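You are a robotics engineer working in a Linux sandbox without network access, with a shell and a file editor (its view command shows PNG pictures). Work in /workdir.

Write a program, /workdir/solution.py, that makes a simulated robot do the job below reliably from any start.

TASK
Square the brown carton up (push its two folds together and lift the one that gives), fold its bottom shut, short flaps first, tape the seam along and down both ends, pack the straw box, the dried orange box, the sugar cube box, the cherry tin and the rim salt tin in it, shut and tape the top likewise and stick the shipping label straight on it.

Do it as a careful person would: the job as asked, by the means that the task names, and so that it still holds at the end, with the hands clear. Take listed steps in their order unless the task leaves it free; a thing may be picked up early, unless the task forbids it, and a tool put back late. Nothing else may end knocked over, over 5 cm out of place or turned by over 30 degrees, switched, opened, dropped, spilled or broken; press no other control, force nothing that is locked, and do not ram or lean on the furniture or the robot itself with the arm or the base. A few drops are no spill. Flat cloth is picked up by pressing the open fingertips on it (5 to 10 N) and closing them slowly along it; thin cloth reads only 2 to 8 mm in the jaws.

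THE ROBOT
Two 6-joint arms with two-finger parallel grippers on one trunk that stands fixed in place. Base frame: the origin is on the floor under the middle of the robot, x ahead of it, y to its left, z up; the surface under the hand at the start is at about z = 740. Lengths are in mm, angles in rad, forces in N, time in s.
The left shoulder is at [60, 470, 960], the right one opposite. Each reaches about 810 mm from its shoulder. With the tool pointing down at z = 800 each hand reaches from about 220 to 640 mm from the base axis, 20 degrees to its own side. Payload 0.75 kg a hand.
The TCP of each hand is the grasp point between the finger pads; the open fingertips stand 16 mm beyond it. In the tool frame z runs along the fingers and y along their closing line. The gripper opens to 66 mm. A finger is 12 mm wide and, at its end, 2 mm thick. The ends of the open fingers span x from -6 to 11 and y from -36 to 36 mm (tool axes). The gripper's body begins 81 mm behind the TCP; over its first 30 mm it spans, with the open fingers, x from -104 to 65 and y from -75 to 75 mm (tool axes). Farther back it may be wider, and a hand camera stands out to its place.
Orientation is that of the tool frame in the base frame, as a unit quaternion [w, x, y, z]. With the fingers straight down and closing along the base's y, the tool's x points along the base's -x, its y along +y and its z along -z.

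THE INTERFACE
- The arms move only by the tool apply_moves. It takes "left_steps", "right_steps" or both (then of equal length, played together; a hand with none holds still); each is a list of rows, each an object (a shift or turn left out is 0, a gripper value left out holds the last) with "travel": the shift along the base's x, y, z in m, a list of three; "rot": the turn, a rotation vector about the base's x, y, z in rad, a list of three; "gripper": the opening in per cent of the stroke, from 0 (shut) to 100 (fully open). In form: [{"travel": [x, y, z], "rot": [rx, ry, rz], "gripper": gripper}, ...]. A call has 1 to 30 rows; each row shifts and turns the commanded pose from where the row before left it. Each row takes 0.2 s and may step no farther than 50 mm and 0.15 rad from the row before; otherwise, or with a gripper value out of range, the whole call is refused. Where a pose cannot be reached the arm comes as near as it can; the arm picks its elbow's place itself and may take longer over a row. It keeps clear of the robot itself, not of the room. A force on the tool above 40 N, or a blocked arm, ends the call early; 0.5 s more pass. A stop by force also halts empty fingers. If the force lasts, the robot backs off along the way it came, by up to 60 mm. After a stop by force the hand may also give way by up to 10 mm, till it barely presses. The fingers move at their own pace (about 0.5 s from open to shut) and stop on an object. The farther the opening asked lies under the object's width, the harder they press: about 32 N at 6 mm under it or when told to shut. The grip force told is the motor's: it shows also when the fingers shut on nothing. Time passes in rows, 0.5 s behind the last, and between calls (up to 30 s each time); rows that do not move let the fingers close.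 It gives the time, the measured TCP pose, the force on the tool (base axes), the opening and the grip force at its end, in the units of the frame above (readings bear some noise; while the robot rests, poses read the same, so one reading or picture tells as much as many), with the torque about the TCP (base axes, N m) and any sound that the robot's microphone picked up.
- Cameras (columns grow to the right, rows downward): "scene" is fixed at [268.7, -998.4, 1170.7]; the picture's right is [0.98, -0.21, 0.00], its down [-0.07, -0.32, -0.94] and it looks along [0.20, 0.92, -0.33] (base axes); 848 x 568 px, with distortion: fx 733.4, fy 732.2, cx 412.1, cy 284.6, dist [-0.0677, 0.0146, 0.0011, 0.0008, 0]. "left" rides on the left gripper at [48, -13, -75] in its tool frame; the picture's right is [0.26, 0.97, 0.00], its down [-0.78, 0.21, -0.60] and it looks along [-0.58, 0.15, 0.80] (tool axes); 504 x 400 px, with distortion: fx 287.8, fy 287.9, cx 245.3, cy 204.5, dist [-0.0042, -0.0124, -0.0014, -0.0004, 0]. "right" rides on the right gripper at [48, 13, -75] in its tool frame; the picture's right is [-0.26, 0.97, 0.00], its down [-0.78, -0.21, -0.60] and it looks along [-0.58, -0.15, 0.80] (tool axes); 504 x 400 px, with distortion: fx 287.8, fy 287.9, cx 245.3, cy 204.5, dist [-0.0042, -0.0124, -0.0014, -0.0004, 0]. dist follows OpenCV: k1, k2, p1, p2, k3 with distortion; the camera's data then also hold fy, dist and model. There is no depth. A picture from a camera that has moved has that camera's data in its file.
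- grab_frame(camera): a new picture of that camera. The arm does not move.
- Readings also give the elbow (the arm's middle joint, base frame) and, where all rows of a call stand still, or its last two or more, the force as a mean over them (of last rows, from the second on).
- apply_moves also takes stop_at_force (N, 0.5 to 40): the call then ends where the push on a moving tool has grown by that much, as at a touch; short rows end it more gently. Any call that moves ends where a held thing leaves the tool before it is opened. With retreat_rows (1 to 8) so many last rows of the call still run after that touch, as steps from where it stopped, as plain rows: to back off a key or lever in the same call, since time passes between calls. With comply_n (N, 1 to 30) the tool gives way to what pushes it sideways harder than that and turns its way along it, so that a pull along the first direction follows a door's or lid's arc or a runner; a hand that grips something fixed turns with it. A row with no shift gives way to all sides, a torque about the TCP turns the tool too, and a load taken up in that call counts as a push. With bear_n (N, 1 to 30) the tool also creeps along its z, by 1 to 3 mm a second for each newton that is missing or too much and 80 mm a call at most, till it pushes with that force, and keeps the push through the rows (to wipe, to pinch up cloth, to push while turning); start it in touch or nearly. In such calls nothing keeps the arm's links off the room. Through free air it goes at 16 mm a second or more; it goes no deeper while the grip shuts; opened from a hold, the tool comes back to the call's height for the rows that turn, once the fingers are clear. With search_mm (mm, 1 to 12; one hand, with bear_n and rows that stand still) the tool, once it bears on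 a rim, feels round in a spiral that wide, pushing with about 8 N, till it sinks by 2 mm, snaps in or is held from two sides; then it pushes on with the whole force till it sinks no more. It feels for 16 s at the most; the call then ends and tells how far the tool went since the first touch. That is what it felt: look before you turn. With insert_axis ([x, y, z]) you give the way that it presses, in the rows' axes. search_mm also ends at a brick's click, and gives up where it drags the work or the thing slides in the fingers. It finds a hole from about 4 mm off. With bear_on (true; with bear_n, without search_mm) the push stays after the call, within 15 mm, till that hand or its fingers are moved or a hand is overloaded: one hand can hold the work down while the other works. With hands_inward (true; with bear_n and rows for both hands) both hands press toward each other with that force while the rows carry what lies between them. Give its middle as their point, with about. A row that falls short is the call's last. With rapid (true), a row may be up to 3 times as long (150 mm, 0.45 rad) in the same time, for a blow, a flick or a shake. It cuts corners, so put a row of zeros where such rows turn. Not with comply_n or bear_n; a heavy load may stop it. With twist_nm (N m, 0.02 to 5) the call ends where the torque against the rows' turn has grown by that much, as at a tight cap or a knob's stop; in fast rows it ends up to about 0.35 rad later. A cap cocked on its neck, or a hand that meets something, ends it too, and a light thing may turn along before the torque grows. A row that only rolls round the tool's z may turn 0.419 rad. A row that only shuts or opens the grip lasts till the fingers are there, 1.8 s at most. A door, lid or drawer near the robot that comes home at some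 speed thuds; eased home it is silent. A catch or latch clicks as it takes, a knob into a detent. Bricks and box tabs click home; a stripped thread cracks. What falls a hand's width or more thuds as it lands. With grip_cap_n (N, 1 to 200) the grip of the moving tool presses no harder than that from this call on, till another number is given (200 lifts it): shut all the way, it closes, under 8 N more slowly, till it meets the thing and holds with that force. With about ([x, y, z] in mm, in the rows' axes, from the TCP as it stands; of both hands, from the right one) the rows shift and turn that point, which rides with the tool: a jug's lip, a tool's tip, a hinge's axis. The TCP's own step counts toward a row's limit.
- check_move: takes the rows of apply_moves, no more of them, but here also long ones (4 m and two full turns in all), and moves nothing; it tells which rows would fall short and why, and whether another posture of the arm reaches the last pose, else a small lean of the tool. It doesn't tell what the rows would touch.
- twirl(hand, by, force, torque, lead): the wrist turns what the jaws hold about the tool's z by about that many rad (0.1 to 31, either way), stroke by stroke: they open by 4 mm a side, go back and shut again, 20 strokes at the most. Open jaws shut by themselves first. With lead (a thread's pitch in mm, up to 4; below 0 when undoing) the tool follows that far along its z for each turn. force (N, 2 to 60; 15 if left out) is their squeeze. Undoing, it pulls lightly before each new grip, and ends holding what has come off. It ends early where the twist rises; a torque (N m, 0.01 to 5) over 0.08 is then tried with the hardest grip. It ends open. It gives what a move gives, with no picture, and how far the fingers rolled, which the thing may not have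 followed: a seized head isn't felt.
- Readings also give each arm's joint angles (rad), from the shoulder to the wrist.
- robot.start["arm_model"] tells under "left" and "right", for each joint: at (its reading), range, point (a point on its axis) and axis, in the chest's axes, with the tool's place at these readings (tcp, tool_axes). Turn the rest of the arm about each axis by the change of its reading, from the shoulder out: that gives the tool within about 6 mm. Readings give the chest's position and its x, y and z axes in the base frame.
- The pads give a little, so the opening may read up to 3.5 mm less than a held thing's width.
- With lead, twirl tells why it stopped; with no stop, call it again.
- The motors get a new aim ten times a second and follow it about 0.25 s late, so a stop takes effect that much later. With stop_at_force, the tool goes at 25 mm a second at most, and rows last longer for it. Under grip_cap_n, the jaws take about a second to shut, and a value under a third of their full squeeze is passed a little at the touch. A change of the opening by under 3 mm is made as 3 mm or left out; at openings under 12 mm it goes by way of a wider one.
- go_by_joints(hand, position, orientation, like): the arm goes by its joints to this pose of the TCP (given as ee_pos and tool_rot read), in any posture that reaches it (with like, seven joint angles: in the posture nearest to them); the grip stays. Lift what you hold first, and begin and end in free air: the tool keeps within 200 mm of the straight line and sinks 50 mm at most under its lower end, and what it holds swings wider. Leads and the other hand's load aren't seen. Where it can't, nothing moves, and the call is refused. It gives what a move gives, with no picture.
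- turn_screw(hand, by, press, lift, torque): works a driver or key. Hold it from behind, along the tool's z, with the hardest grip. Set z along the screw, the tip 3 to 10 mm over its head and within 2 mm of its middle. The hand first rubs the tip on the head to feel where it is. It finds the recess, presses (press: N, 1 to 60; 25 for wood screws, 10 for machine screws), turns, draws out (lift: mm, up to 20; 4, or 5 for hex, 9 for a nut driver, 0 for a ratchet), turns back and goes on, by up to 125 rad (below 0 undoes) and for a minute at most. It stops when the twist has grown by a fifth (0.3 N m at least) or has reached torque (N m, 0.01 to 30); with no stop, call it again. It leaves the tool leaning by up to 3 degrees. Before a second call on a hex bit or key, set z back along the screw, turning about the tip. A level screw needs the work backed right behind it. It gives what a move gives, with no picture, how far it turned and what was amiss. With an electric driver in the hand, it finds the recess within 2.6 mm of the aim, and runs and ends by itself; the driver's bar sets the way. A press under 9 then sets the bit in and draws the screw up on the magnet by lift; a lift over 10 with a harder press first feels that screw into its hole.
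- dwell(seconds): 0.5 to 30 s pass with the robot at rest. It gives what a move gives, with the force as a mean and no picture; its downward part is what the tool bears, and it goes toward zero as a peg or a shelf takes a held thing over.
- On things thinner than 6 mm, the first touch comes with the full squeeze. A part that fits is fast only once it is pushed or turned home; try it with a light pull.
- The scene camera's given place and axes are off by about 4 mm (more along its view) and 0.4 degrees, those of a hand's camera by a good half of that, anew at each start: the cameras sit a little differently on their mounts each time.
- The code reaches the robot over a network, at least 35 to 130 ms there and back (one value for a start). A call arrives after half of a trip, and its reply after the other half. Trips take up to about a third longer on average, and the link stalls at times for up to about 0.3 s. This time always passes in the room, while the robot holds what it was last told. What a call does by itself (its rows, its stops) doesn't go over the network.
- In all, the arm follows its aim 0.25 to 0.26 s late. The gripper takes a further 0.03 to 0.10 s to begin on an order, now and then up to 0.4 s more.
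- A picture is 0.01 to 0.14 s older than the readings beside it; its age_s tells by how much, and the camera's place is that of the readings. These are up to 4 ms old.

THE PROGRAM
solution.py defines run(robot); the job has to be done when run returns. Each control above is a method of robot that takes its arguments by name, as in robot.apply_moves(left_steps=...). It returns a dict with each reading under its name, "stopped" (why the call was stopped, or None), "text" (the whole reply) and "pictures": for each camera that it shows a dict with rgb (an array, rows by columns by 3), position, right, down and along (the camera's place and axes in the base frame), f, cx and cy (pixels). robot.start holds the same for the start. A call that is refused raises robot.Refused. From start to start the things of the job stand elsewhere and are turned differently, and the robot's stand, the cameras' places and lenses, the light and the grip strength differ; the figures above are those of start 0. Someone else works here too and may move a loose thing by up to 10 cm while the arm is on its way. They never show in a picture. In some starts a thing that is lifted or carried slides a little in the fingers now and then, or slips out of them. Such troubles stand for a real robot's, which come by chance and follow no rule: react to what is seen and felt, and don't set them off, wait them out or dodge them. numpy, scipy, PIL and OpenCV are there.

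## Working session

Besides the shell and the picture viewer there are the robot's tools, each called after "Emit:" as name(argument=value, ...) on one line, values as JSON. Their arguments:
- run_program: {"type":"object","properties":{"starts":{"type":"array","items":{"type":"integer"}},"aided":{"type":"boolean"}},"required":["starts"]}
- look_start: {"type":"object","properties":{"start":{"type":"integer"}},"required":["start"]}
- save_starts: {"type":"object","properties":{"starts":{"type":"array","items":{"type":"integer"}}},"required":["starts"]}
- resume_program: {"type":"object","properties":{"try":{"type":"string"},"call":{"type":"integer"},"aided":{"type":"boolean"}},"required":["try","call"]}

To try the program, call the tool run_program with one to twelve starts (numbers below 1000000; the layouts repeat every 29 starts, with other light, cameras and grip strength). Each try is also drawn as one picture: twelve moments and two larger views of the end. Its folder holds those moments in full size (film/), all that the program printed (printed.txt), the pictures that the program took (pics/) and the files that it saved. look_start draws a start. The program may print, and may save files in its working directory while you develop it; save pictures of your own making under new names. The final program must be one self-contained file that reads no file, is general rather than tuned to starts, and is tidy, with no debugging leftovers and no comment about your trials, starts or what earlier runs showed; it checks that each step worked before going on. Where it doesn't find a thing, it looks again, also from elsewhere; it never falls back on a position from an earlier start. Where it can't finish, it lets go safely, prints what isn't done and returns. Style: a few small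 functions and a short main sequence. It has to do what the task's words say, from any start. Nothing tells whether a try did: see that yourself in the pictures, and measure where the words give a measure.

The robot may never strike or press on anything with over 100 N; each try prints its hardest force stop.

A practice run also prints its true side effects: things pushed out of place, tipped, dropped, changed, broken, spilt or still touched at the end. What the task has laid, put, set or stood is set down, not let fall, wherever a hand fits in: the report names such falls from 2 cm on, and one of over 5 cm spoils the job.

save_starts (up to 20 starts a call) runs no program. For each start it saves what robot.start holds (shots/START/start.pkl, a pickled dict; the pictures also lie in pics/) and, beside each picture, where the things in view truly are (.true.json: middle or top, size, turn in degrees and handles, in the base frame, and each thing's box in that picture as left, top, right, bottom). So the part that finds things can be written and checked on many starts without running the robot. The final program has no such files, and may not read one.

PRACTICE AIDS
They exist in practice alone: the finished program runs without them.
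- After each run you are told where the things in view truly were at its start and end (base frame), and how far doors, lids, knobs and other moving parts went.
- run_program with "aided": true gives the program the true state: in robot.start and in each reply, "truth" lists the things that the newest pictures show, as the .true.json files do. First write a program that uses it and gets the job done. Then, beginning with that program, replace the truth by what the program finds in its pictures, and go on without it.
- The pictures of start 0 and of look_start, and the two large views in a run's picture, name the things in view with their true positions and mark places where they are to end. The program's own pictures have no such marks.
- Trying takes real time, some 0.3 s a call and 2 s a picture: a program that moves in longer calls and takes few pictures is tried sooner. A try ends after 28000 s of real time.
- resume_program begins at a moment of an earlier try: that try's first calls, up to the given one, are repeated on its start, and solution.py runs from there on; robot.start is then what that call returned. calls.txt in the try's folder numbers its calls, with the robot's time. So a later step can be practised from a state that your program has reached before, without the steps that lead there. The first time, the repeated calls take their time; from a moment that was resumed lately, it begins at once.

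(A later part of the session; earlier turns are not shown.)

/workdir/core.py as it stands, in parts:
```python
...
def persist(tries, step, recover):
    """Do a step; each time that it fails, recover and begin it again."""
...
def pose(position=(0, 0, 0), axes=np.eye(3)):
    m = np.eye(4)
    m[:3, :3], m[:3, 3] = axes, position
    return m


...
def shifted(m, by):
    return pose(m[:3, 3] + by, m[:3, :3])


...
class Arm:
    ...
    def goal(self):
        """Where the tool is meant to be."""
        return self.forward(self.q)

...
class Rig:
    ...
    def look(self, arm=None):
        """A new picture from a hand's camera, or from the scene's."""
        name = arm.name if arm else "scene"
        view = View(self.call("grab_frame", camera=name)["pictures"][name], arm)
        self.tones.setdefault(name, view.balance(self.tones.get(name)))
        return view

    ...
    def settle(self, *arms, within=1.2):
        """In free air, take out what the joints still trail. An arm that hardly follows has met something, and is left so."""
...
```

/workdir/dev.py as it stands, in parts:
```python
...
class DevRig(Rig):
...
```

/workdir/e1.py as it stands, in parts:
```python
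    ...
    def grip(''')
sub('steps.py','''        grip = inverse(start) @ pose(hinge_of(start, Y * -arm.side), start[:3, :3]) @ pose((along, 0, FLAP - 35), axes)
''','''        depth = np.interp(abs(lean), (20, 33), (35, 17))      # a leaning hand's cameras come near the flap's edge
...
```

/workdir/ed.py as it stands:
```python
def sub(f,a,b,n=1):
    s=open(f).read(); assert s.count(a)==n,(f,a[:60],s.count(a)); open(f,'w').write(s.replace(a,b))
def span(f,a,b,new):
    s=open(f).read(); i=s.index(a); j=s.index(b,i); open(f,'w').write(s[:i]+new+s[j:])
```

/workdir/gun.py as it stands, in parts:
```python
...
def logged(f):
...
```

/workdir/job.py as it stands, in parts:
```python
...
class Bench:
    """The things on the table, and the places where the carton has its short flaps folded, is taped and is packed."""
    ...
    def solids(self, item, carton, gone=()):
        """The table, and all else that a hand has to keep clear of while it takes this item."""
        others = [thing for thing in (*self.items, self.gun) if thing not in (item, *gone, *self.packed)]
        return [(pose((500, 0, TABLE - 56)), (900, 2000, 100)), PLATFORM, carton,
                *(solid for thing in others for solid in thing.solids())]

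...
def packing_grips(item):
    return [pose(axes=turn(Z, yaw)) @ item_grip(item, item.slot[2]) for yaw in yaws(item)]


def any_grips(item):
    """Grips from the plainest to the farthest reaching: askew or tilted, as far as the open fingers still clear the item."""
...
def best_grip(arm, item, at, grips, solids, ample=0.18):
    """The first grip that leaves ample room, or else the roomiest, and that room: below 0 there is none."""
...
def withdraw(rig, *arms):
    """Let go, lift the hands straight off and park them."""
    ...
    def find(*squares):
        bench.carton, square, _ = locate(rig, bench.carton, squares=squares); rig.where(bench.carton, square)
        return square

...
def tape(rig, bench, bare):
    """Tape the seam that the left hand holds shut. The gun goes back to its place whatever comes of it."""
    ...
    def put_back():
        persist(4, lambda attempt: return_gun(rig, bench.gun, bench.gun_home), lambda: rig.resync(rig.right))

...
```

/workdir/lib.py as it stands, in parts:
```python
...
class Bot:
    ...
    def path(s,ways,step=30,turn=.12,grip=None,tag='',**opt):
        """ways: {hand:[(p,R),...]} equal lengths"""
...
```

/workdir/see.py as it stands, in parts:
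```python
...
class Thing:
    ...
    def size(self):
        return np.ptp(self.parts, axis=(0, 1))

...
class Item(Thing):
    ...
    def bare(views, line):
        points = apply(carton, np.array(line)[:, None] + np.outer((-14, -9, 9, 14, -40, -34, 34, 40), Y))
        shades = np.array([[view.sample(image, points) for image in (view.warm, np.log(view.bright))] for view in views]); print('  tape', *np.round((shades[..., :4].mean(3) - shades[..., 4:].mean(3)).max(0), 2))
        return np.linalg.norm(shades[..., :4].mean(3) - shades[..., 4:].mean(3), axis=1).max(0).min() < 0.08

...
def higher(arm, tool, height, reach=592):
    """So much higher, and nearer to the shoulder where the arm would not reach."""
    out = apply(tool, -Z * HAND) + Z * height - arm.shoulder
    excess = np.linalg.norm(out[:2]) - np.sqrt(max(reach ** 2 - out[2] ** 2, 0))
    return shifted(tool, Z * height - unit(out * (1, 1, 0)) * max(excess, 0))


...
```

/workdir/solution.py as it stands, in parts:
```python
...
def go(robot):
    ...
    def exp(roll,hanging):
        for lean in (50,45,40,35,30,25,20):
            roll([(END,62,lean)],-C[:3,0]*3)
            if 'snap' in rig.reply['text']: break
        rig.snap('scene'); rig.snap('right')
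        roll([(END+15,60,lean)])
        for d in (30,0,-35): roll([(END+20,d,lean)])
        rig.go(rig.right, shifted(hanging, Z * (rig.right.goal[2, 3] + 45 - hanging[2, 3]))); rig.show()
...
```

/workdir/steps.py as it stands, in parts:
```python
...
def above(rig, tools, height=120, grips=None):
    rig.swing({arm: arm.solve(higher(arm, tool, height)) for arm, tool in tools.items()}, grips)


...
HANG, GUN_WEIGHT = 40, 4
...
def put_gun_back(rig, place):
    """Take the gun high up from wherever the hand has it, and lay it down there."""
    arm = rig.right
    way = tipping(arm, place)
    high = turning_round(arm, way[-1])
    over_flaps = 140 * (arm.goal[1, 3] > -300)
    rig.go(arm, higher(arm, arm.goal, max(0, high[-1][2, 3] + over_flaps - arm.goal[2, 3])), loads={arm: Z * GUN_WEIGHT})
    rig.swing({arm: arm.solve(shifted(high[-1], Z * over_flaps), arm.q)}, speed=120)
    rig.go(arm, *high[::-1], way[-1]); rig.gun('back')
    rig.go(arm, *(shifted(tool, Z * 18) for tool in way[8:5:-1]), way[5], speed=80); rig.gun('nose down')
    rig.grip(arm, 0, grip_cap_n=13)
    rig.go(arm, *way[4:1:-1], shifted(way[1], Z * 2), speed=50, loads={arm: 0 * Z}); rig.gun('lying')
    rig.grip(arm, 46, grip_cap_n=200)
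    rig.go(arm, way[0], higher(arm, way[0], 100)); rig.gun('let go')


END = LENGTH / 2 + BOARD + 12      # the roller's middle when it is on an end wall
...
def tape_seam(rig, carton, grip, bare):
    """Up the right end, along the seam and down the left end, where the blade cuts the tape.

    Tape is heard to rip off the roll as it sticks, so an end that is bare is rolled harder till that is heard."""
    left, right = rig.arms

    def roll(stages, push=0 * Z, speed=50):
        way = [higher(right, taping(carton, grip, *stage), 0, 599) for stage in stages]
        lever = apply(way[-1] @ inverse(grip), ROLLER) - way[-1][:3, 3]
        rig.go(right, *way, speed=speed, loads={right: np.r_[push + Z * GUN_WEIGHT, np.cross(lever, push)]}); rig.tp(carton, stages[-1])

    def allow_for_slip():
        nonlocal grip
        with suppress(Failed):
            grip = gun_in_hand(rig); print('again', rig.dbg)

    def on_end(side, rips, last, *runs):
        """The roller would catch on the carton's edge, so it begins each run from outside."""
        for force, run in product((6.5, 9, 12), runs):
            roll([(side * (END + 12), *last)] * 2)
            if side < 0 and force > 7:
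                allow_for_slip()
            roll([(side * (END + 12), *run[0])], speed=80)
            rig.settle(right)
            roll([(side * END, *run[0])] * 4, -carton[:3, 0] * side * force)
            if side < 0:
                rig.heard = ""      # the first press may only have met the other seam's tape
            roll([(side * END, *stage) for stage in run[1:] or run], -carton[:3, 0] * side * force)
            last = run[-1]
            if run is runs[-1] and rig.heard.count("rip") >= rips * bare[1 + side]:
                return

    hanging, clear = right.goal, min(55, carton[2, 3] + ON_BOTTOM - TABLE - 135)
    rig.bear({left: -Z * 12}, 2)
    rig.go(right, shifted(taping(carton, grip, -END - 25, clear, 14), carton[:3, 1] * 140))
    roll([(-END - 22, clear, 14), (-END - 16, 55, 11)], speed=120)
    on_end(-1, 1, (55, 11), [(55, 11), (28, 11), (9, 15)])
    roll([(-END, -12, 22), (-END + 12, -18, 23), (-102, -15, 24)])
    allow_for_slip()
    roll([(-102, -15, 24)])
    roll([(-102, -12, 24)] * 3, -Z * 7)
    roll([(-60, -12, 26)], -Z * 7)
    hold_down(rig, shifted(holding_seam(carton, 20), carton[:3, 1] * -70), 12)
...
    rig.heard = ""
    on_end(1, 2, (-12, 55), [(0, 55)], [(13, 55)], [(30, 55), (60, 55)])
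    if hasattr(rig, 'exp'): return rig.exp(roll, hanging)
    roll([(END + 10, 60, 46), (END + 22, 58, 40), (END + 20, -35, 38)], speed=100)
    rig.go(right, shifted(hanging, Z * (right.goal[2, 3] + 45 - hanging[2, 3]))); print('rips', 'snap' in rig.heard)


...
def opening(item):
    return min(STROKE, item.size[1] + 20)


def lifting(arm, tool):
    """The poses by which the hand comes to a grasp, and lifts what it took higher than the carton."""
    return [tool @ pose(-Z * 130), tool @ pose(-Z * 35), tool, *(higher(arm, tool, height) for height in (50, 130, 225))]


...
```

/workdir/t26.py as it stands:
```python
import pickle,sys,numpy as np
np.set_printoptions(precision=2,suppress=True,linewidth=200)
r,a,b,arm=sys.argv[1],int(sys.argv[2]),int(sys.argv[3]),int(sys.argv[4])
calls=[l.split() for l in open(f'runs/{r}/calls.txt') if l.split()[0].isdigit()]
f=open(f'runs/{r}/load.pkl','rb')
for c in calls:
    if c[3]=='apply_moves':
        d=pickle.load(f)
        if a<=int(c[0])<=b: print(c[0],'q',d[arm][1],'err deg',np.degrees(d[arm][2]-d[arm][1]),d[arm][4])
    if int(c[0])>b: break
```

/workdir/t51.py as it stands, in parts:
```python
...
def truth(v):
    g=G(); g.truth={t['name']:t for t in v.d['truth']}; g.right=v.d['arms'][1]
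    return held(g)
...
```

```bash
cd /workdir && cut -c1-125 runs/109_start133/log.txt | sed 's/ #[0-9]*  .*//' | awk '/to \[-60/{p=1} p'; ls runs/109_start133/*.png
```

```text
#280 to [-60 -12  26] beta 49 roller -68 -11 across 0 psi 26 F -2 8 e [-2. -0. -2.]
  #286 >> ['heard: rip, rip, rip, rip']
#286 to [123 -12  53] beta 49 roller 114 -10 across 2 psi 55 F -10 -4 e [-0.  1. -5.]
#287 to [148 -12  55] beta 49 roller 147 -11 across -0 psi 53 F -11 -9 e [-0.  2.  4.]
#288 to [148 -12  55] beta 49 roller 148 -10 across 1 psi 53 F -12 -9 e [-0.  2.  5.]
#289 to [148   0  55] beta 49 roller 147 2 across 2 psi 53 F 13 -1 e [0. 1. 3.]
#291 to [136   0  55] beta 49 roller 131 8 across -1 psi 51 F 15 -1 e [-8. -1.  1.]
  #292 >> ['heard: rip']
#292 to [136   0  55] beta 50 roller 130 8 across -4 psi 52 F 13 -0 e [-9. -1.  0.]
#293 to [148   0  55] beta 49 roller 152 5 across -4 psi 51 F -11 -7 e [-1.  0.  4.]
#294 to [148  13  55] beta 49 roller 154 28 across -1 psi 50 F 16 -1 e [ 0.  0. -3.]
#298 to [136  13  55] beta 49 roller 131 24 across 1 psi 51 F 16 -1 e [-8. -2. -0.]
#299 to [136  13  55] beta 49 roller 132 23 across -1 psi 51 F 16 -1 e [-9. -3.  0.]
#300 to [148  13  55] beta 50 roller 153 21 across -3 psi 50 F -9 -7 e [-1.  1.  4.]
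#301 to [148  30  55] beta 49 roller 155 43 across -0 psi 49 F 10 -1 e [0. 1. 0.]
#302 to [136  30  55] beta 49 roller 132 44 across -0 psi 50 F 13 -3 e [-10.  -2.  -2.]
#303 to [136  60  55] beta 49 roller 131 72 across 3 psi 49 F 4 1 e [-12.  -1.   1.]
#304 to [148  60  55] beta 49 roller 157 72 across 2 psi 48 F -3 -3 e [-1.  2.  4.]
#305 to [148   0  55] beta 49 roller 160 14 across -1 psi 48 F -13 -9 e [-1.  1.  3.]
#307 to [136   0  55] beta 49 roller 132 18 across 2 psi 49 F 18 -1 e [-13.  -3.  -5.]
#308 to [136   0  55] beta 49 roller 132 18 across 2 psi 49 F 17 -1 e [-13.  -4.  -3.]
#309 to [148   0  55] beta 49 roller 161 15 across 2 psi 48 F -12 -9 e [0. 1. 2.]
#310 to [148  13  55] beta 49 roller 162 42 across 4 psi 48 F 17 -3 e [  1.  -0. -11.]
#313 to [136  13  55] beta 49 roller 131 24 across 2 psi 49 F 17 -2 e [-13.  -3.   3.]
#314 to [136  13  55] beta 49 roller 131 24 across 2 psi 49 F 17 -2 e [-13.  -3.   2.]
#315 to [148  13  55] beta 48 roller 158 22 across 2 psi 48 F -13 -8 e [-1.  1.  9.]
#316 to [148  30  55] beta 48 roller 161 47 across 2 psi 48 F 10 -2 e [1. 1. 0.]
#319 to [136  30  55] beta 48 roller 132 44 across 3 psi 49 F 16 -3 e [-13.  -3.   0.]
  #320 >> ['heard: rip']
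#320 to [136  60  55] beta 49 roller 131 67 across -0 psi 49 F 7 2 e [-13.  -2.   8.]
#321 to [136  62  50] beta 49 roller 138 77 across 2 psi 44 F 11 -3 e [-8. -2. -1.]
#322 to [136  62  45] beta 48 roller 139 74 across 1 psi 39 F 11 -1 e [-8. -2. -1.]
#323 to [136  62  40] beta 49 roller 142 72 across 1 psi 34 F 9 -1 e [-6. -1. -1.]
#324 to [136  62  35] beta 49 roller 147 69 across 0 psi 29 F 11 -0 e [-3. -1.  1.]
#325 to [136  62  30] beta 48 roller 153 65 across 1 psi 23 F 9 -1 e [0. 0. 5.]
#326 to [136  62  25] beta 48 roller 157 60 across -1 psi 18 F 11 3 e [2. 0. 8.]
#327 to [136  62  20] beta 48 roller 160 54 across -0 psi 13 F 11 4 e [ 4.  0. 11.]
#330 to [151  60  20] beta 50 roller 168 59 across -3 psi 13 F -5 -9 e [0. 1. 4.]
#331 to [156  30  20] beta 50 roller 174 29 across -4 psi 13 F -5 -11 e [1. 1. 4.]
#332 to [156   0  20] beta 50 roller 175 -1 across -2 psi 13 F -4 -13 e [1. 2. 4.]
  #333 >> ['heard: snap']
#333 to [156 -35  20] beta 50 roller 171 -35 across -1 psi 14 F -5 -15 e [1. 2. 4.]
#334  l p[371 103 937] e[-1.3  1.3  4.6] er[-1.3  0.6  0.3] F[ 0  0 21] w0.0 q[0.6 0.3 2.1 1.7 0.8 0.8]
#334  r p[ 402 -422 1216] e[ 2.4 -2.4  3.2] er[-0.5 -0.8  0.1] F[ -7   4 -11] w21.8 q[-0.3 -0.3  1.6  0.9  1.5 -1.2]
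#338 back gun [545.0, -241.0, 937.0] -9.0 63 788.0 grip at [-65.1 -15.7 -12.3] beta 49.5 w 21.8 F 19.9 e [ 2. -0.  9.] [ 0.17
#339 nose down gun [565.0, -243.0, 840.0] -9.0 31 736.0 grip at [-67.4 -15.1 -10.8] beta 43.6 w 21.8 F 19.5 e [2. 2. 8.] [-0.
#341 lying gun [534.0, -241.0, 770.0] -9.0 1 739.0 grip at [-63.8 -14.3  -1.3] beta 12.9 w 22.1 F 12.3 e [ 1. -0.  1.] [-0.19
#343 let go gun [534.0, -241.0, 769.0] -9.0 0 740.0 grip at [-64.  -13.4 142.3] beta 11.9 w 46.0 F 0.0 e [ 1.  1. -0.] [-0.12
#346 tape g seen true [534.0, -241.0, 769.0] -9.0 tilt 0 STALE est [ 532.4 -242.    -8.4] score 0.87 m 0.97
  tape [0.85 0.84 0.84 0.83 0.83 0.79 0.81 0.88 0.81 0.76 0.77 0.76 0.75 0.74 0.73 0.72 0.71 0.68 0.67 0.64 0.64 0.63 0.65] [
  tape [0.17 0.14 0.12] [0.16 0.17 0.17]
  tape [1.15 1.13 1.16] [-0.02 -0.02 -0.01]
(np.False_, np.False_, np.False_)
DONE
runs/109_start133/film.png
runs/109_start133/p_270_right.png
runs/109_start133/p_277_right.png
runs/109_start133/p_328_scene.png
runs/109_start133/p_329_right.png
runs/109_start133/p_346_right.png
runs/109_start133/p_350_left.png
runs/109_start133/p_351_right.png
runs/109_start133/p_353_right.png
runs/109_start133/p_356_left.png
```

```bash
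cd /workdir && python3 - <<'E'
from ed import *
span('steps.py','    def on_end(side','    hanging, clear =','''    def on_end(side, rips, last, *runs):
        """The roller would catch on the carton's edge, so it begins each run from outside."""
        inward = carton[:3, 0] * -side
        for force, run in product((6.5, 9, 12), runs):
            roll([(side * (END + 12), *last)] * 2)
            if side < 0 and force > 7:
                allow_for_slip()
            roll([(side * (END + 12), *run[0])], speed=80)
            rig.settle(right, within=2)
            roll([(side * END, *run[0])] * 5, inward * force)
            given = np.clip(inward @ (right.tool - right.goal)[:3, 3] - 4, 0, 10)      # by the gun, in a weak grip
            if side < 0:
                rig.heard = ""      # the first press may only have met the other seam's tape
            roll([(side * (END - given), *stage) for stage in run], inward * force)
            last = run[-1]
            if run is runs[-1] and rig.heard.count("rip") >= rips * bare[1 + side]:
                return

''')
sub('steps.py',"    if hasattr(rig, 'exp'): return rig.exp(roll, hanging)\n","")
sub('steps.py','''    roll([(END + 10, 60, 46), (END + 22, 58, 40), (END + 20, -35, 38)], speed=100)
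''','''    roll([(END + 10, 60, 46), (END + 24, 56, 33), (END + 26, -35, 24)], speed=80)
    rig.go(right, higher(right, right.goal, 15, 572), speed=35)      # near full stretch, a quick move reads as a great force
''')
sub('steps.py','right.goal[2, 3] + 45 - hanging','right.goal[2, 3] + 20 - hanging')
sub('steps.py','''    rig.go(arm, higher(arm, arm.goal, max(0, high[-1][2, 3] + over_flaps - arm.goal[2, 3])), loads={arm: Z * GUN_WEIGHT})
''','''    raised = higher(arm, arm.goal, max(0, high[-1][2, 3] + over_flaps - arm.goal[2, 3]), 580)
    rig.go(arm, raised, speed=70, loads={arm: Z * GUN_WEIGHT})
''')
sub('steps.py','''where the blade cuts the tape.''','''where the tape parts as the gun leaves.''')
sub('job.py','persist(4, lambda attempt: return_gun','persist(6, lambda attempt: return_gun')
E
python3 t26.py 109_start133 0 999 1 | sed -n 66,76p; sed -n '/^def tape_seam/,/^# ---/p' steps.py | tail -28; (OMP_NUM_THREADS=1 OPENBLAS_NUM_THREADS=1 python3 t15.py | grep -v l-box | cut -c1-200 | tail -50)
```

```text
101 q [ 1.51  0.44  1.15 -0.64  1.02  0.37] err deg [ 0.31 -0.43 -0.39 -0.35  0.05 -0.2 ] [-3.9 17.9  2.6]
102 q [ 1.45  0.4   1.18 -0.54  0.97  0.32] err deg [ 0.5  -0.61 -0.63 -0.4  -0.01  0.13] [-4.2 17.1  3.7]
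103 q [ 1.48  0.42  1.14 -0.55  1.    0.34] err deg [ 0.08 -0.51  0.12 -0.02 -0.01  0.03] [ -1.1 -15.6  -9.5]
104 q [ 1.49  0.43  1.02 -0.52  1.1   0.29] err deg [ 0.2  -0.22 -0.28 -0.22  0.22  0.44] [ -1.3 -16.7 -10.6]
105 q [ 1.49  0.46  0.87 -0.5   1.2   0.23] err deg [ 0.14 -0.6   0.38  0.08 -0.35  0.14] [ -2.6 -17.3 -13.1]
106 q [ 1.49  0.53  0.63 -0.47  1.35  0.14] err deg [ 0.14 -0.14 -0.52  0.01  0.39 -0.16] [ -2.  -18.3 -14.7]
107 q [-0.29 -0.27  1.59  0.83  1.52 -1.19] err deg [-0.25  0.37 -0.95 -0.11  0.05 -0.53] [ -7.3   3.6 -11.4]
108 q [-0.29 -0.27  1.59  0.83  1.52 -1.19] err deg [-0.36  0.37 -1.07  0.06  0.11 -0.53] [ -6.1   3.6 -11. ]
109 q [-0.29 -0.28  2.05  0.9   1.23 -1.54] err deg [-0.25  0.58 -0.85 -0.16  0.29 -0.  ] [ 9.8 -4.  -2.1]
110 q [ 0.27  0.38  1.12  0.17  1.88 -2.51] err deg [-0.25 -0.21 -0.3   0.29 -0.11 -0.76] [-13.4  -3.7 -10.1]
111 q [ 0.4   0.67  0.85  0.13  1.82 -2.56] err deg [-0.13 -0.35 -1.27  0.06  0.61 -0.78] [14.7  4.4  0. ]
            if side < 0:
                rig.heard = ""      # the first press may only have met the other seam's tape
            roll([(side * (END - given), *stage) for stage in run], inward * force)
            last = run[-1]
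            if run is runs[-1] and rig.heard.count("rip") >= rips * bare[1 + side]:
                return

    hanging, clear = right.goal, min(55, carton[2, 3] + ON_BOTTOM - TABLE - 135)
    rig.bear({left: -Z * 12}, 2)
    rig.go(right, shifted(taping(carton, grip, -END - 25, clear, 14), carton[:3, 1] * 140))
    roll([(-END - 22, clear, 14), (-END - 16, 55, 11)], speed=120)
    on_end(-1, 1, (55, 11), [(55, 11), (28, 11), (9, 15)])
    roll([(-END, -12, 22), (-END + 12, -18, 23), (-102, -15, 24)])
    allow_for_slip()
    roll([(-102, -15, 24)])
    roll([(-102, -12, 24)] * 3, -Z * 7)
    roll([(-60, -12, 26)], -Z * 7)
    hold_down(rig, shifted(holding_seam(carton, 20), carton[:3, 1] * -70), 12)
    roll([(0, -12, 32), (123, -12, 53)], -Z * 7, 60)
    roll([(END - 6, -19, 54), (END + 12, -12, 55)])
    rig.heard = ""
    on_end(1, 2, (-12, 55), [(0, 55)], [(13, 55)], [(30, 55), (60, 55)])
    roll([(END + 10, 60, 46), (END + 24, 56, 33), (END + 26, -35, 24)], speed=80)
    rig.go(right, higher(right, right.goal, 15, 572), speed=35)      # near full stretch, a quick move reads as a great force
    rig.go(right, shifted(hanging, Z * (right.goal[2, 3] + 20 - hanging[2, 3]))); print('rips', 'snap' in rig.heard)


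# ---------------------------------------------------------------- packing
   l-range/pick_up@che-left 0:6 
   l-jointstep/pick_up@dri-gripped 6:2 
   l-leaflet/pick_up@rim-seen 10:0 
   l-leaflet/pick_up@sug-gripped 11:-2 
   r-roll/reach_folds@after-locate-after-cleared 11:-21 
   r-roll/break_open@after-locate-after-cleared 11:-13 
   l-cherry tin/overbend@85 14:5 
   r-leaflet/pick_up@sug-seen 19:-2 
   r-handle/reach_folds@after-locate-after-cleared 21:-9 
   r-handle/break_open@after-locate-after-cleared 21:-7 
   l-leaflet/pick_up@sug-seen 22:4 27:2 
   l-reach/pick_up@che-left 26:5 Traceback (most recent call last):
  File "/workdir/t26.py", line 8, in <module>
    d=pickle.load(f)
EOFError: Ran out of input
```

```bash
cd /workdir && sed -n 150,197p runs/108_start128/log.txt | cut -c1-200
```

```text
#373 dried  left true [471.0, -10.0, 764.0] 173.0 tilt 4  w 64.2 e [-1.5  0.4  0.2] F [-9. 13. -6.]
  inside dried orange box 0.045
#378 sugar  seen true [479.0, 191.0, 755.0] 87.0 tilt 0  est [478.7 191.3 -92.6] score 0.89 m 0.59
#385 sugar  gripped true [478.0, 190.0, 755.0] 87.0 tilt 0  w 45.6 e [ 1.5 -1.4 -0. ] F [-6.  4.  3.] held [480.3 189.8 755. ]
#387 sugar  lifted true [481.0, 193.0, 978.0] 87.0 tilt 0  w 45.3 e [ 2.1  1.2 -2.9] F [-0.  0. -5.] held [480.8 192.5 977.1]
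#393 sugar  over true [396.0, 0.0, 811.0] -8.0 tilt 19  w 45.3 e [-0.4 -0.9 -0.1] F [-0.  1. -6.]
#394 sugar  down true [393.0, -7.0, 785.0] 0.0 tilt 31  w 45.6 e [-2.2 -7.7 12.3] F [-1. -2. 10.]
#396 sugar  left true [393.0, -4.0, 776.0] -7.0 tilt 27  w 59.5 e [ 0.7 -0.4  0.2] F [-1. -0. -5.]
  inside sugar cube box 0.087
#401 cherry seen true [422.0, 322.0, 760.0] 55.0 tilt 0  est [417.3 323.2   1.7] score 0.65 m 0.68
#407 cherry gripped true [425.0, 319.0, 760.0] 55.0 tilt 0  w 51.1 e [ 2.7 -0.9  0.8] F [-4.  2.  3.] held [420.2 322.1 760.8]
  #409 >> ['stopped in row 7 (left hand): the held thing left the tool; the commanded pose is now the measured one']
Trying again, as a move was cut short (stopped in row 7 (left hand): the held thing left the tool; the commanded pose is now the measured one).
#419 located [449.4  27.1 792.8] 81.1 sq 87.1 [0 0 0 0] m 0.85 | #419  front [436.0, -59.0, 792.0] 171.0 90 in [450.0, 26.0, 748.0] 171.0 kB=90 kT=1 fB=90 fT=1 lT=-1 rw=87.8
#425 pinched 2.5 front [435.0, -62.0, 792.0] 171.0 90 in [450.0, 24.0, 748.0] 171.0 kB=90 fT=1 lT=-1 rB=90 rw=87.8
#429 swivelled front [402.0, -64.0, 792.0] 174.0 90 in [411.0, 23.0, 748.0] 174.0 kB=90 fT=1 lT=-1 rB=90 rw=87.8
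#431 let go =
#434 located [409.8  22.7 792.8] 84.7 sq 87.2 [0 0 0 0] m 0.87 | #434  front [402.0, -64.0, 792.0] 174.0 90 in [411.0, 23.0, 748.0] 174.0 kB=90 fB=90 fT=1 lT=-1 rw=87.8
  inside cherry tin 0.0
  inside cherry tin 0.003
  inside cherry tin 0.0
#445 cherry seen true [426.0, 318.0, 760.0] 44.0 tilt 0  est [424.5 319.8   6.5] score 0.51 m 0.48
[52. 52. 40.]
#448 cherry seen true [426.0, 318.0, 760.0] 44.0 tilt 0  est [422.2 318.9   2.4] score 0.63 m 0.75
#455 cherry gripped true [428.0, 316.0, 760.0] 45.0 tilt 0  w 51.1 e [ 0.5  0.1 -1.1] F [-0.  2.  4.] held [422.8 318.9 758.9]
  #457 >> ['stopped in row 4 (left hand): the held thing left the tool; the commanded pose is now the measured one']
Trying again, as a move was cut short (stopped in row 4 (left hand): the held thing left the tool; the commanded pose is now the measured one).
#467 located [409.7  22.7 792.8] 84.6 sq 87.2 [0 0 0 0] m 0.86 | #467  =
  inside cherry tin 0.0
  inside cherry tin 0.003
  inside cherry tin 0.0
#476 cherry seen true [425.0, 317.0, 760.0] 46.0 tilt 0  est [423.2 320.4  10.4] score 0.25 m 0.31
[52. 52. 40.]
#479 cherry seen true [425.0, 317.0, 760.0] 46.0 tilt 0  est [420.5 317.6  -3.1] score 0.66 m 0.71
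#483 cherry gripped true [429.0, 314.0, 760.0] 46.0 tilt 0  w 51.1 e [ 3.2 -1.1  0.2] F [-4.  2.  3.] held [423.8 316.4 760.2]
#485 cherry lifted true [429.0, 315.0, 982.0] 46.0 tilt 1  w 50.5 e [ 1.7 -0.1 -0.7] F [ 1. -1. -7.] held [422.1 317.5 984.2]
#490 cherry over true [320.0, -3.0, 817.0] 180.0 tilt 23  w 50.5 e [-0.2 -0.7  0.5] F [ 4. -3.  1.]
#491 cherry down true [318.0, -11.0, 803.0] -171.0 tilt 28  w 50.8 e [-4.3 -9.2 22.6] F [-3.  3. 20.]
#493 cherry left true [321.0, -3.0, 794.0] -173.0 tilt 27  w 64.5 e [-0.4 -2.1  0.1] F [-0. -0. -5.]
  inside cherry tin 0.071
#498 rim sa seen true [537.0, 365.0, 754.0] -148.0 tilt 0  est [535.4 367.7   0. ] score 0.00 m 0.00
#509 rim sa gripped true [539.0, 362.0, 754.0] -149.0 tilt 0  w 52.7 e [4.1 0.5 1.2] F [-4.  1.  2.] held [538.7 369.3 755.3]
#511 rim sa lifted true [537.0, 361.0, 976.0] -149.0 tilt 0  w 52.4 e [-0.5 -1.4 -1.8] F [-0. -0. -6.] held [534.  367.3 977.2]
#517 rim sa over true [354.0, 66.0, 815.0] 5.0 tilt 21  w 52.1 e [ 1.  -0.  -1.2] F [ 14. -20.  -4.]
#518 rim sa down true [356.0, 67.0, 785.0] 5.0 tilt 21  w 52.1 e [3.3 0.5 8.8] F [-4.  7.  9.]
#520 rim sa left true [355.0, 72.0, 761.0] 7.0 tilt 0  w 66.0 e [ 0.3 -0.2  0.7] F [-0. -0. -5.]
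  inside rim salt tin 0.034
== mark filled at call 522
```

```bash
cd /workdir && sed -n 135,150p runs/108_start128/log.txt | cut -c1-200; grep -h -E "(straw |dried |sugar |cherry|rim sa) (down|left)" runs/108_*/log.txt | awk '{print $2,$(NF-0)}' >/dev/null; for s in 106 107 109 110 111 113 115 122 125 128 129 133; do echo -n "$s: "; awk '/mark upright/{p=1} /mark filled/{p=0} p' runs/108_start$s/log.txt | grep -E " (down|left) true" | sed -E 's/#[0-9]+ (...).* (down|left) true \[[^,]*, [^,]*, ([0-9]+)\.0\].*tilt ([0-9]+).*/\1:\3\/\4/' | tr '\n' ' '; echo; done
```

```text
== mark flipped at call 324
#330 located [416.6  28.2 792.8] 82.9 sq 87.1 [0 0 0 0] m 0.88 | #330  =
== mark upright at call 331
#334 straw  seen true [565.0, 239.0, 753.0] 119.0 tilt 0  est [563.3 239.6 -59.9] score 0.85 m 0.94
#340 straw  gripped true [594.0, 190.0, 753.0] 118.0 tilt 0  w 35.0 e [ 1.1 -1.3  1.5] F [-8.  5.  3.] held [564.5 238.3 754.5]
#342 straw  lifted true [594.0, 190.0, 972.0] 117.0 tilt 0  w 34.4 e [-0.2 -1.8 -4. ] F [ 0. -0. -5.] held [563.2 237.8 974. ]
#349 straw  over true [504.0, 43.0, 837.0] 159.0 tilt 40  w 34.4 e [ 0.6 -0.1 -0.3] F [-11.  18.   0.]
#350 straw  down true [503.0, 43.0, 798.0] 159.0 tilt 40  w 34.4 e [ 0.3 -0.6  0.2] F [ 3. -3.  3.]
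#352 straw  left true [497.0, 52.0, 760.0] 162.0 tilt 0  w 48.4 e [ 2.6  0.3 -6.3] F [-2.  2. -5.]
  inside straw box 0.103
#357 dried  seen true [653.0, 266.0, 757.0] 161.0 tilt 0  est [654.2 268.  -18.4] score 0.68 m 0.97
#362 dried  gripped true [654.0, 269.0, 757.0] 160.0 tilt 0  w 50.8 e [2.  0.3 0.1] F [-14.   5.   3.] held [656.3 268.2 757.1]
#364 dried  lifted true [653.0, 269.0, 982.0] 160.0 tilt 1  w 50.2 e [ 0.  -0.   0.6] F [-4.  1. -5.] held [654.2 267.8 982.6]
#370 dried  over true [474.0, -8.0, 813.0] 172.0 tilt 19  w 50.2 e [-0.6  0.2 -0.8] F [ 4. -7. -6.]
#371 dried  down true [474.0, -7.0, 773.0] 172.0 tilt 20  w 50.2 e [ 0.8  2.1 -2.1] F [-0.  0.  3.]
#373 dried  left true [471.0, -10.0, 764.0] 173.0 tilt 4  w 64.2 e [-1.5  0.4  0.2] F [-9. 13. -6.]
106: str:766/21 str:760/0 dri:774/20 dri:764/0 sug:769/17 sug:761/4 che:776/23 che:767/0 rim:770/23 rim:761/0 
107: str:771/19 str:760/0 dri:776/20 dri:764/0 sug:775/19 sug:761/4 che:778/23 che:767/0 rim:772/21 rim:761/0 
109: str:768/21 str:760/0 dri:773/20 dri:764/0 sug:769/19 sug:761/4 che:779/22 che:767/0 rim:773/21 rim:761/0 
110: str:766/20 str:760/0 dri:777/20 dri:764/0 sug:773/19 sug:761/4 che:779/23 che:767/0 rim:775/21 rim:761/0 
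111: str:773/20 str:760/0 dri:774/21 dri:764/0 sug:774/19 sug:761/4 che:778/23 che:767/0 rim:775/20 rim:761/0 
113: str:775/20 str:760/0 dri:776/20 dri:764/0 sug:775/19 sug:761/4 che:781/22 che:767/0 rim:774/20 rim:761/0 
115: str:772/20 str:760/0 dri:777/20 dri:764/0 sug:778/43 sug:755/0 sug:776/19 sug:761/4 che:781/23 che:767/0 rim:775/21 rim:761/0 
122: str:770/20 str:760/0 dri:778/20 dri:764/0 sug:772/19 sug:761/4 che:781/23 che:767/0 rim:772/21 rim:761/0 
125: str:765/20 str:760/0 dri:775/20 dri:764/0 sug:769/19 sug:761/5 che:779/23 che:767/0 rim:781/21 rim:761/0 
128: str:798/40 str:760/0 dri:773/20 dri:764/4 sug:785/31 sug:776/27 che:803/28 che:794/27 rim:785/21 rim:761/0 
129: str:770/21 str:760/0 dri:777/21 dri:764/0 sug:774/19 sug:761/4 che:775/24 che:767/0 rim:779/20 rim:761/0 
133: str:765/20 str:760/0 dri:776/20 dri:764/0 sug:773/18 sug:761/4 che:779/22 che:767/0 rim:776/21 rim:761/0 
```

```bash
cd /workdir && sed -n 1,150p see.py
```

```text
from core import *
from operator import itemgetter, methodcaller


# ---------------------------------------------------------------- the things on the table

class Thing:
    """Something that lies on the table: how it looks, the room that it takes and where it was last seen."""

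    def __init__(self, name, parts, colours, headings, span, bulk=None, least=0.3):
        self.name, self.colours, self.span, self.bulk, self.least = name, colours, span, bulk, least
        self.shapes = [(np.array(parts), headings)]
        self.parts, self.headings = self.shapes[0]
        self.pose, self.floor = None, 0

    @property
    def size(self):
        return np.ptp(self.parts, axis=(0, 1))

    def solids(self):
        return [(self.pose @ pose(centre), size) for centre, size in self.bulk or [(Z * self.size[2] / 2, self.size)]]

    @property
    def tumbled(self):
        return self.parts is not self.shapes[0][0]

    @property
    def round(self):
        return len(self.headings) == 1

    def rim(self, at):
        return apply(at, lattice(self.size * (-0.5, -0.5, 0.3), self.size * (0.5, 0.5, 0.3), 15))

    def allowed(self, grid):
        """Where it may be: near its last place, or else within its span of y and short of the leaflet."""
        if self.pose is not None:
            return np.linalg.norm(grid - self.pose[:2, 3], axis=-1) < 140
        return (self.span[0] < grid[..., 1]) & (grid[..., 1] < self.span[1]) & (grid[..., 0] < self.span[2])

    def heading(self, seen, last):
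        return (seen + 90) % 180 - 90

    def find(self, views, tumbled=False):
        """True if the pictures show it. Glare may hide its colour but for its edges, so its last place is tried too."""
        last = vec(0, 0, 0) if self.pose is None else vec(*self.pose[:2, 3], bearing(self.pose[:3, 0]))
        best = -1, None, None
        self.dbg = 0, last, 0
        for i, (parts, headings) in enumerate(self.shapes if tumbled else self.shapes[:1]):
            score, guess = search(views, parts, self.colours, headings, self.allowed)
            for start in [guess] * int(score > self.least - 0.05) + [last] * (self.pose is not None):
                place, matched = fit(layers(views, self.colours), lambda x: apply(on_table(*x, self.floor), parts),
                                     start, vec(30, 30, 30), (12, 6, 3, 3), 4)
                if matched > self.least + 0.2 * (i > 0) and matched + score - 0.3 * (i > 0) > best[0]:
                    best = matched + score - 0.3 * (i > 0), place, (parts, headings); self.dbg = score, place, matched
        _, place, shape = best
        if shape:
            self.parts, self.headings = shape
            self.pose = on_table(*place[:2], self.heading(place[2], last[2]), self.floor)
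        return shape is not None


class Item(Thing):
    """A box or a tin. Its slot tells where it goes, along and across the carton, and how the hand has to lean there."""

    def __init__(self, name, size, tint, slot):
        (length, width, height), headings = size, range(-90, 90, 10)
        if length == width:
            shapes = [(drum(0 * Z, width, height), [0]), (drum(0 * Z, width, height)[:, [0, 2, 1]], headings)]
        else:
            shapes = [(block(0 * Z, sides), headings) for sides in (size, (length, height, width), (width, height, length))]
        super().__init__(name, [], methodcaller("tinted", *tint), None, (-160, 720, 800))
        self.shapes = [(np.array([corners + Z * corners[:, 2].max()]), headings) for corners, headings in shapes]
        (self.parts, self.headings), self.tint, self.slot = self.shapes[0], np.array(tint), slot

    def heading(self, seen, last):
        """Of those that look alike, the nearest to the last one."""
        return last if self.round else last + (seen - last + 90) % 180 - 90


def all_items():
    return [Item("straw box", (140, 36, 26), (-0.62, 0.2), (-40, -40, 15)),
            Item("dried orange box", (85, 52, 34), (1.14, 0.03), (-68, 40, 28)),
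            Item("sugar cube box", (70, 46, 30), (-0.36, -0.4), (18, 40, 0)),
            Item("cherry tin", (52, 52, 40), (0.91, -0.54), (87, 48, -26)),
            Item("rim salt tin", (54, 54, 28), (0, 0.46), (66, -42, -14))]


def red(view):
    inside = ramp(-view.green, 0.08, 0.22) * ramp(view.bright, 22, 35)
    return inside, (1 - inside) * ramp(view.bright, 45, 60)


GUN_PARTS = np.array([np.tile(block((-88, -17, 0), (129, 19.5, 35.5)), (8, 1)), drum(vec(36.5, 9.5, 0), 108, 48)])


def tape_gun():
    bulk = [((-88, -17, 24), (130, 20, 48)), ((36, 9, 29), (100, 100, 58)), ((115, -35, 29), (80, 56, 58))]
    handle, hub = GUN_PARTS[0] + Z * 29, drum(vec(36.5, 9.5, 55), 74, 3)
    return Thing("tape gun", [handle, hub], red, range(-50, 51, 5), (-560, -150, 700), bulk, 0.55)


def paper(view):
    white = ramp(view.warm, 0.0, -0.1) * ramp(np.abs(view.green), 0.2, 0.1) * ramp(view.bright, 70, 110)
    return white, 1 - white


LABEL = vec(114, 76, 0.2)


def shipping_label(flat):
    """It lies on its feeder, well to the right of the flat carton and of the leaflet behind that."""
    span, bulk = (flat[1, 3] - 640, flat[1, 3] - 280, 700), [((12, 0, 38), (138, 100, 76))]
    return Thing("shipping label", [block(Z * 75, LABEL)], paper, range(-60, 61, 5), span, bulk)


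def aim_camera(arm, target, offsets, rolls=(0, -45, 45)):
    """Joint angles that show the target from the first of these offsets that the arm reaches."""
    for offset in offsets:
        for roll in rolls:
            tool = viewpoint(arm, target + offset, target, level(roll * arm.side))
            if ease(arm, [tool]) > 0.15:
                return arm.solve(tool)
    raise Failed(f"the {arm.name} camera cannot be aimed at {np.round(target)}")


def look_at(rig, arm, x, y):
    """A picture of this place on the table, from over the carton's height."""
    target = vec(x, y, TABLE)
    back = (arm.shoulder + X * 150 - target) * (1, 1, 0)
    rig.swing({arm: aim_camera(arm, target, [back * share + Z * 380 for share in np.arange(0.1, 1, 0.1)])}, {arm: STROKE})
    return rig.look(arm)


def seek(rig, thing, tumbled=False):
    """Look straight at the thing, from where it was last seen or else from where it shows on its side of the table."""
    arm, last = rig.left if thing.span[1] > 0 else rig.right, thing.pose
    for spot in None, (450, 330), (580, 150), (600, 450), (350, 520), (330, 200), (560, -50), (350, -50):
        if spot:
            thing.pose, thing.floor, tumbled = None, 0, True
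            thing.find([look_at(rig, arm, spot[0], spot[1] * arm.side)], True)
        views = []
        for by in [] if thing.pose is None else [(0, 0), (-45, 30), (-45, -30)]:
            views.append(look_at(rig, arm, *thing.pose[:2, 3] + by))
            expected = thing.pose
            if thing.find(views[-2:], tumbled) and gap(expected, thing.pose)[0] < 40:
                return
    thing.pose = last
    raise Failed(f"the {thing.name} was not found")
```

```bash
cd /workdir && cat > solution.py <<'E'
import sys; sys.path.insert(0,'/workdir')
from gun import *
import job
def go(robot):
    rig=DevRig(robot); b=job.Bench(rig); arm=rig.left; rec=[]
    for item in b.items:
        room,grip=job.best_grip(arm,item,item.pose,job.packing_grips(item),b.solids(item,(b.flat,(274,410,20))),0.4)
        if room<0.03: room,grip=job.best_grip(arm,item,item.pose,job.any_grips(item),b.solids(item,(b.flat,(274,410,20))))
        if room<0.03: continue
        try:
            way=lifting(arm,item.pose@grip); above(rig,{arm:way[-1]},0,{arm:STROKE})
            rig.go(arm,way[0],speed=180); item.find([rig.look(arm)]); rig.item(item,'seen')
            def shot(tag):
                rig.look(arm); rec.append((rig.n,item.name,tag,item.pose.copy(),grip,rig.truth[item.name]['centre'])); pickle.dump(rec,open('rec.pkl','wb')); rig.item(item,tag)
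            way=lifting(arm,item.pose@grip); rig.go(arm,way[1],grip=opening(item)); rig.settle(arm); shot('near')
            t=np.array(rig.truth[item.name]['centre'][:2])
            if np.linalg.norm(t-item.pose[:2,3])<9:
                rig.go(arm,way[2],speed=60); shot('at')
                if not item.round:
                    for d in (-0.3,0.3):
                        rig.go(arm,shifted(way[2],item.pose[:3,0]*d*item.size[0]+Z*4),speed=80); shot(f'{d}')
            rig.go(arm,*way[3:],speed=180)
        except Failed as e: print(e); job.withdraw(rig,arm)
run=logged(go)
E
```

```text
(no output)
```

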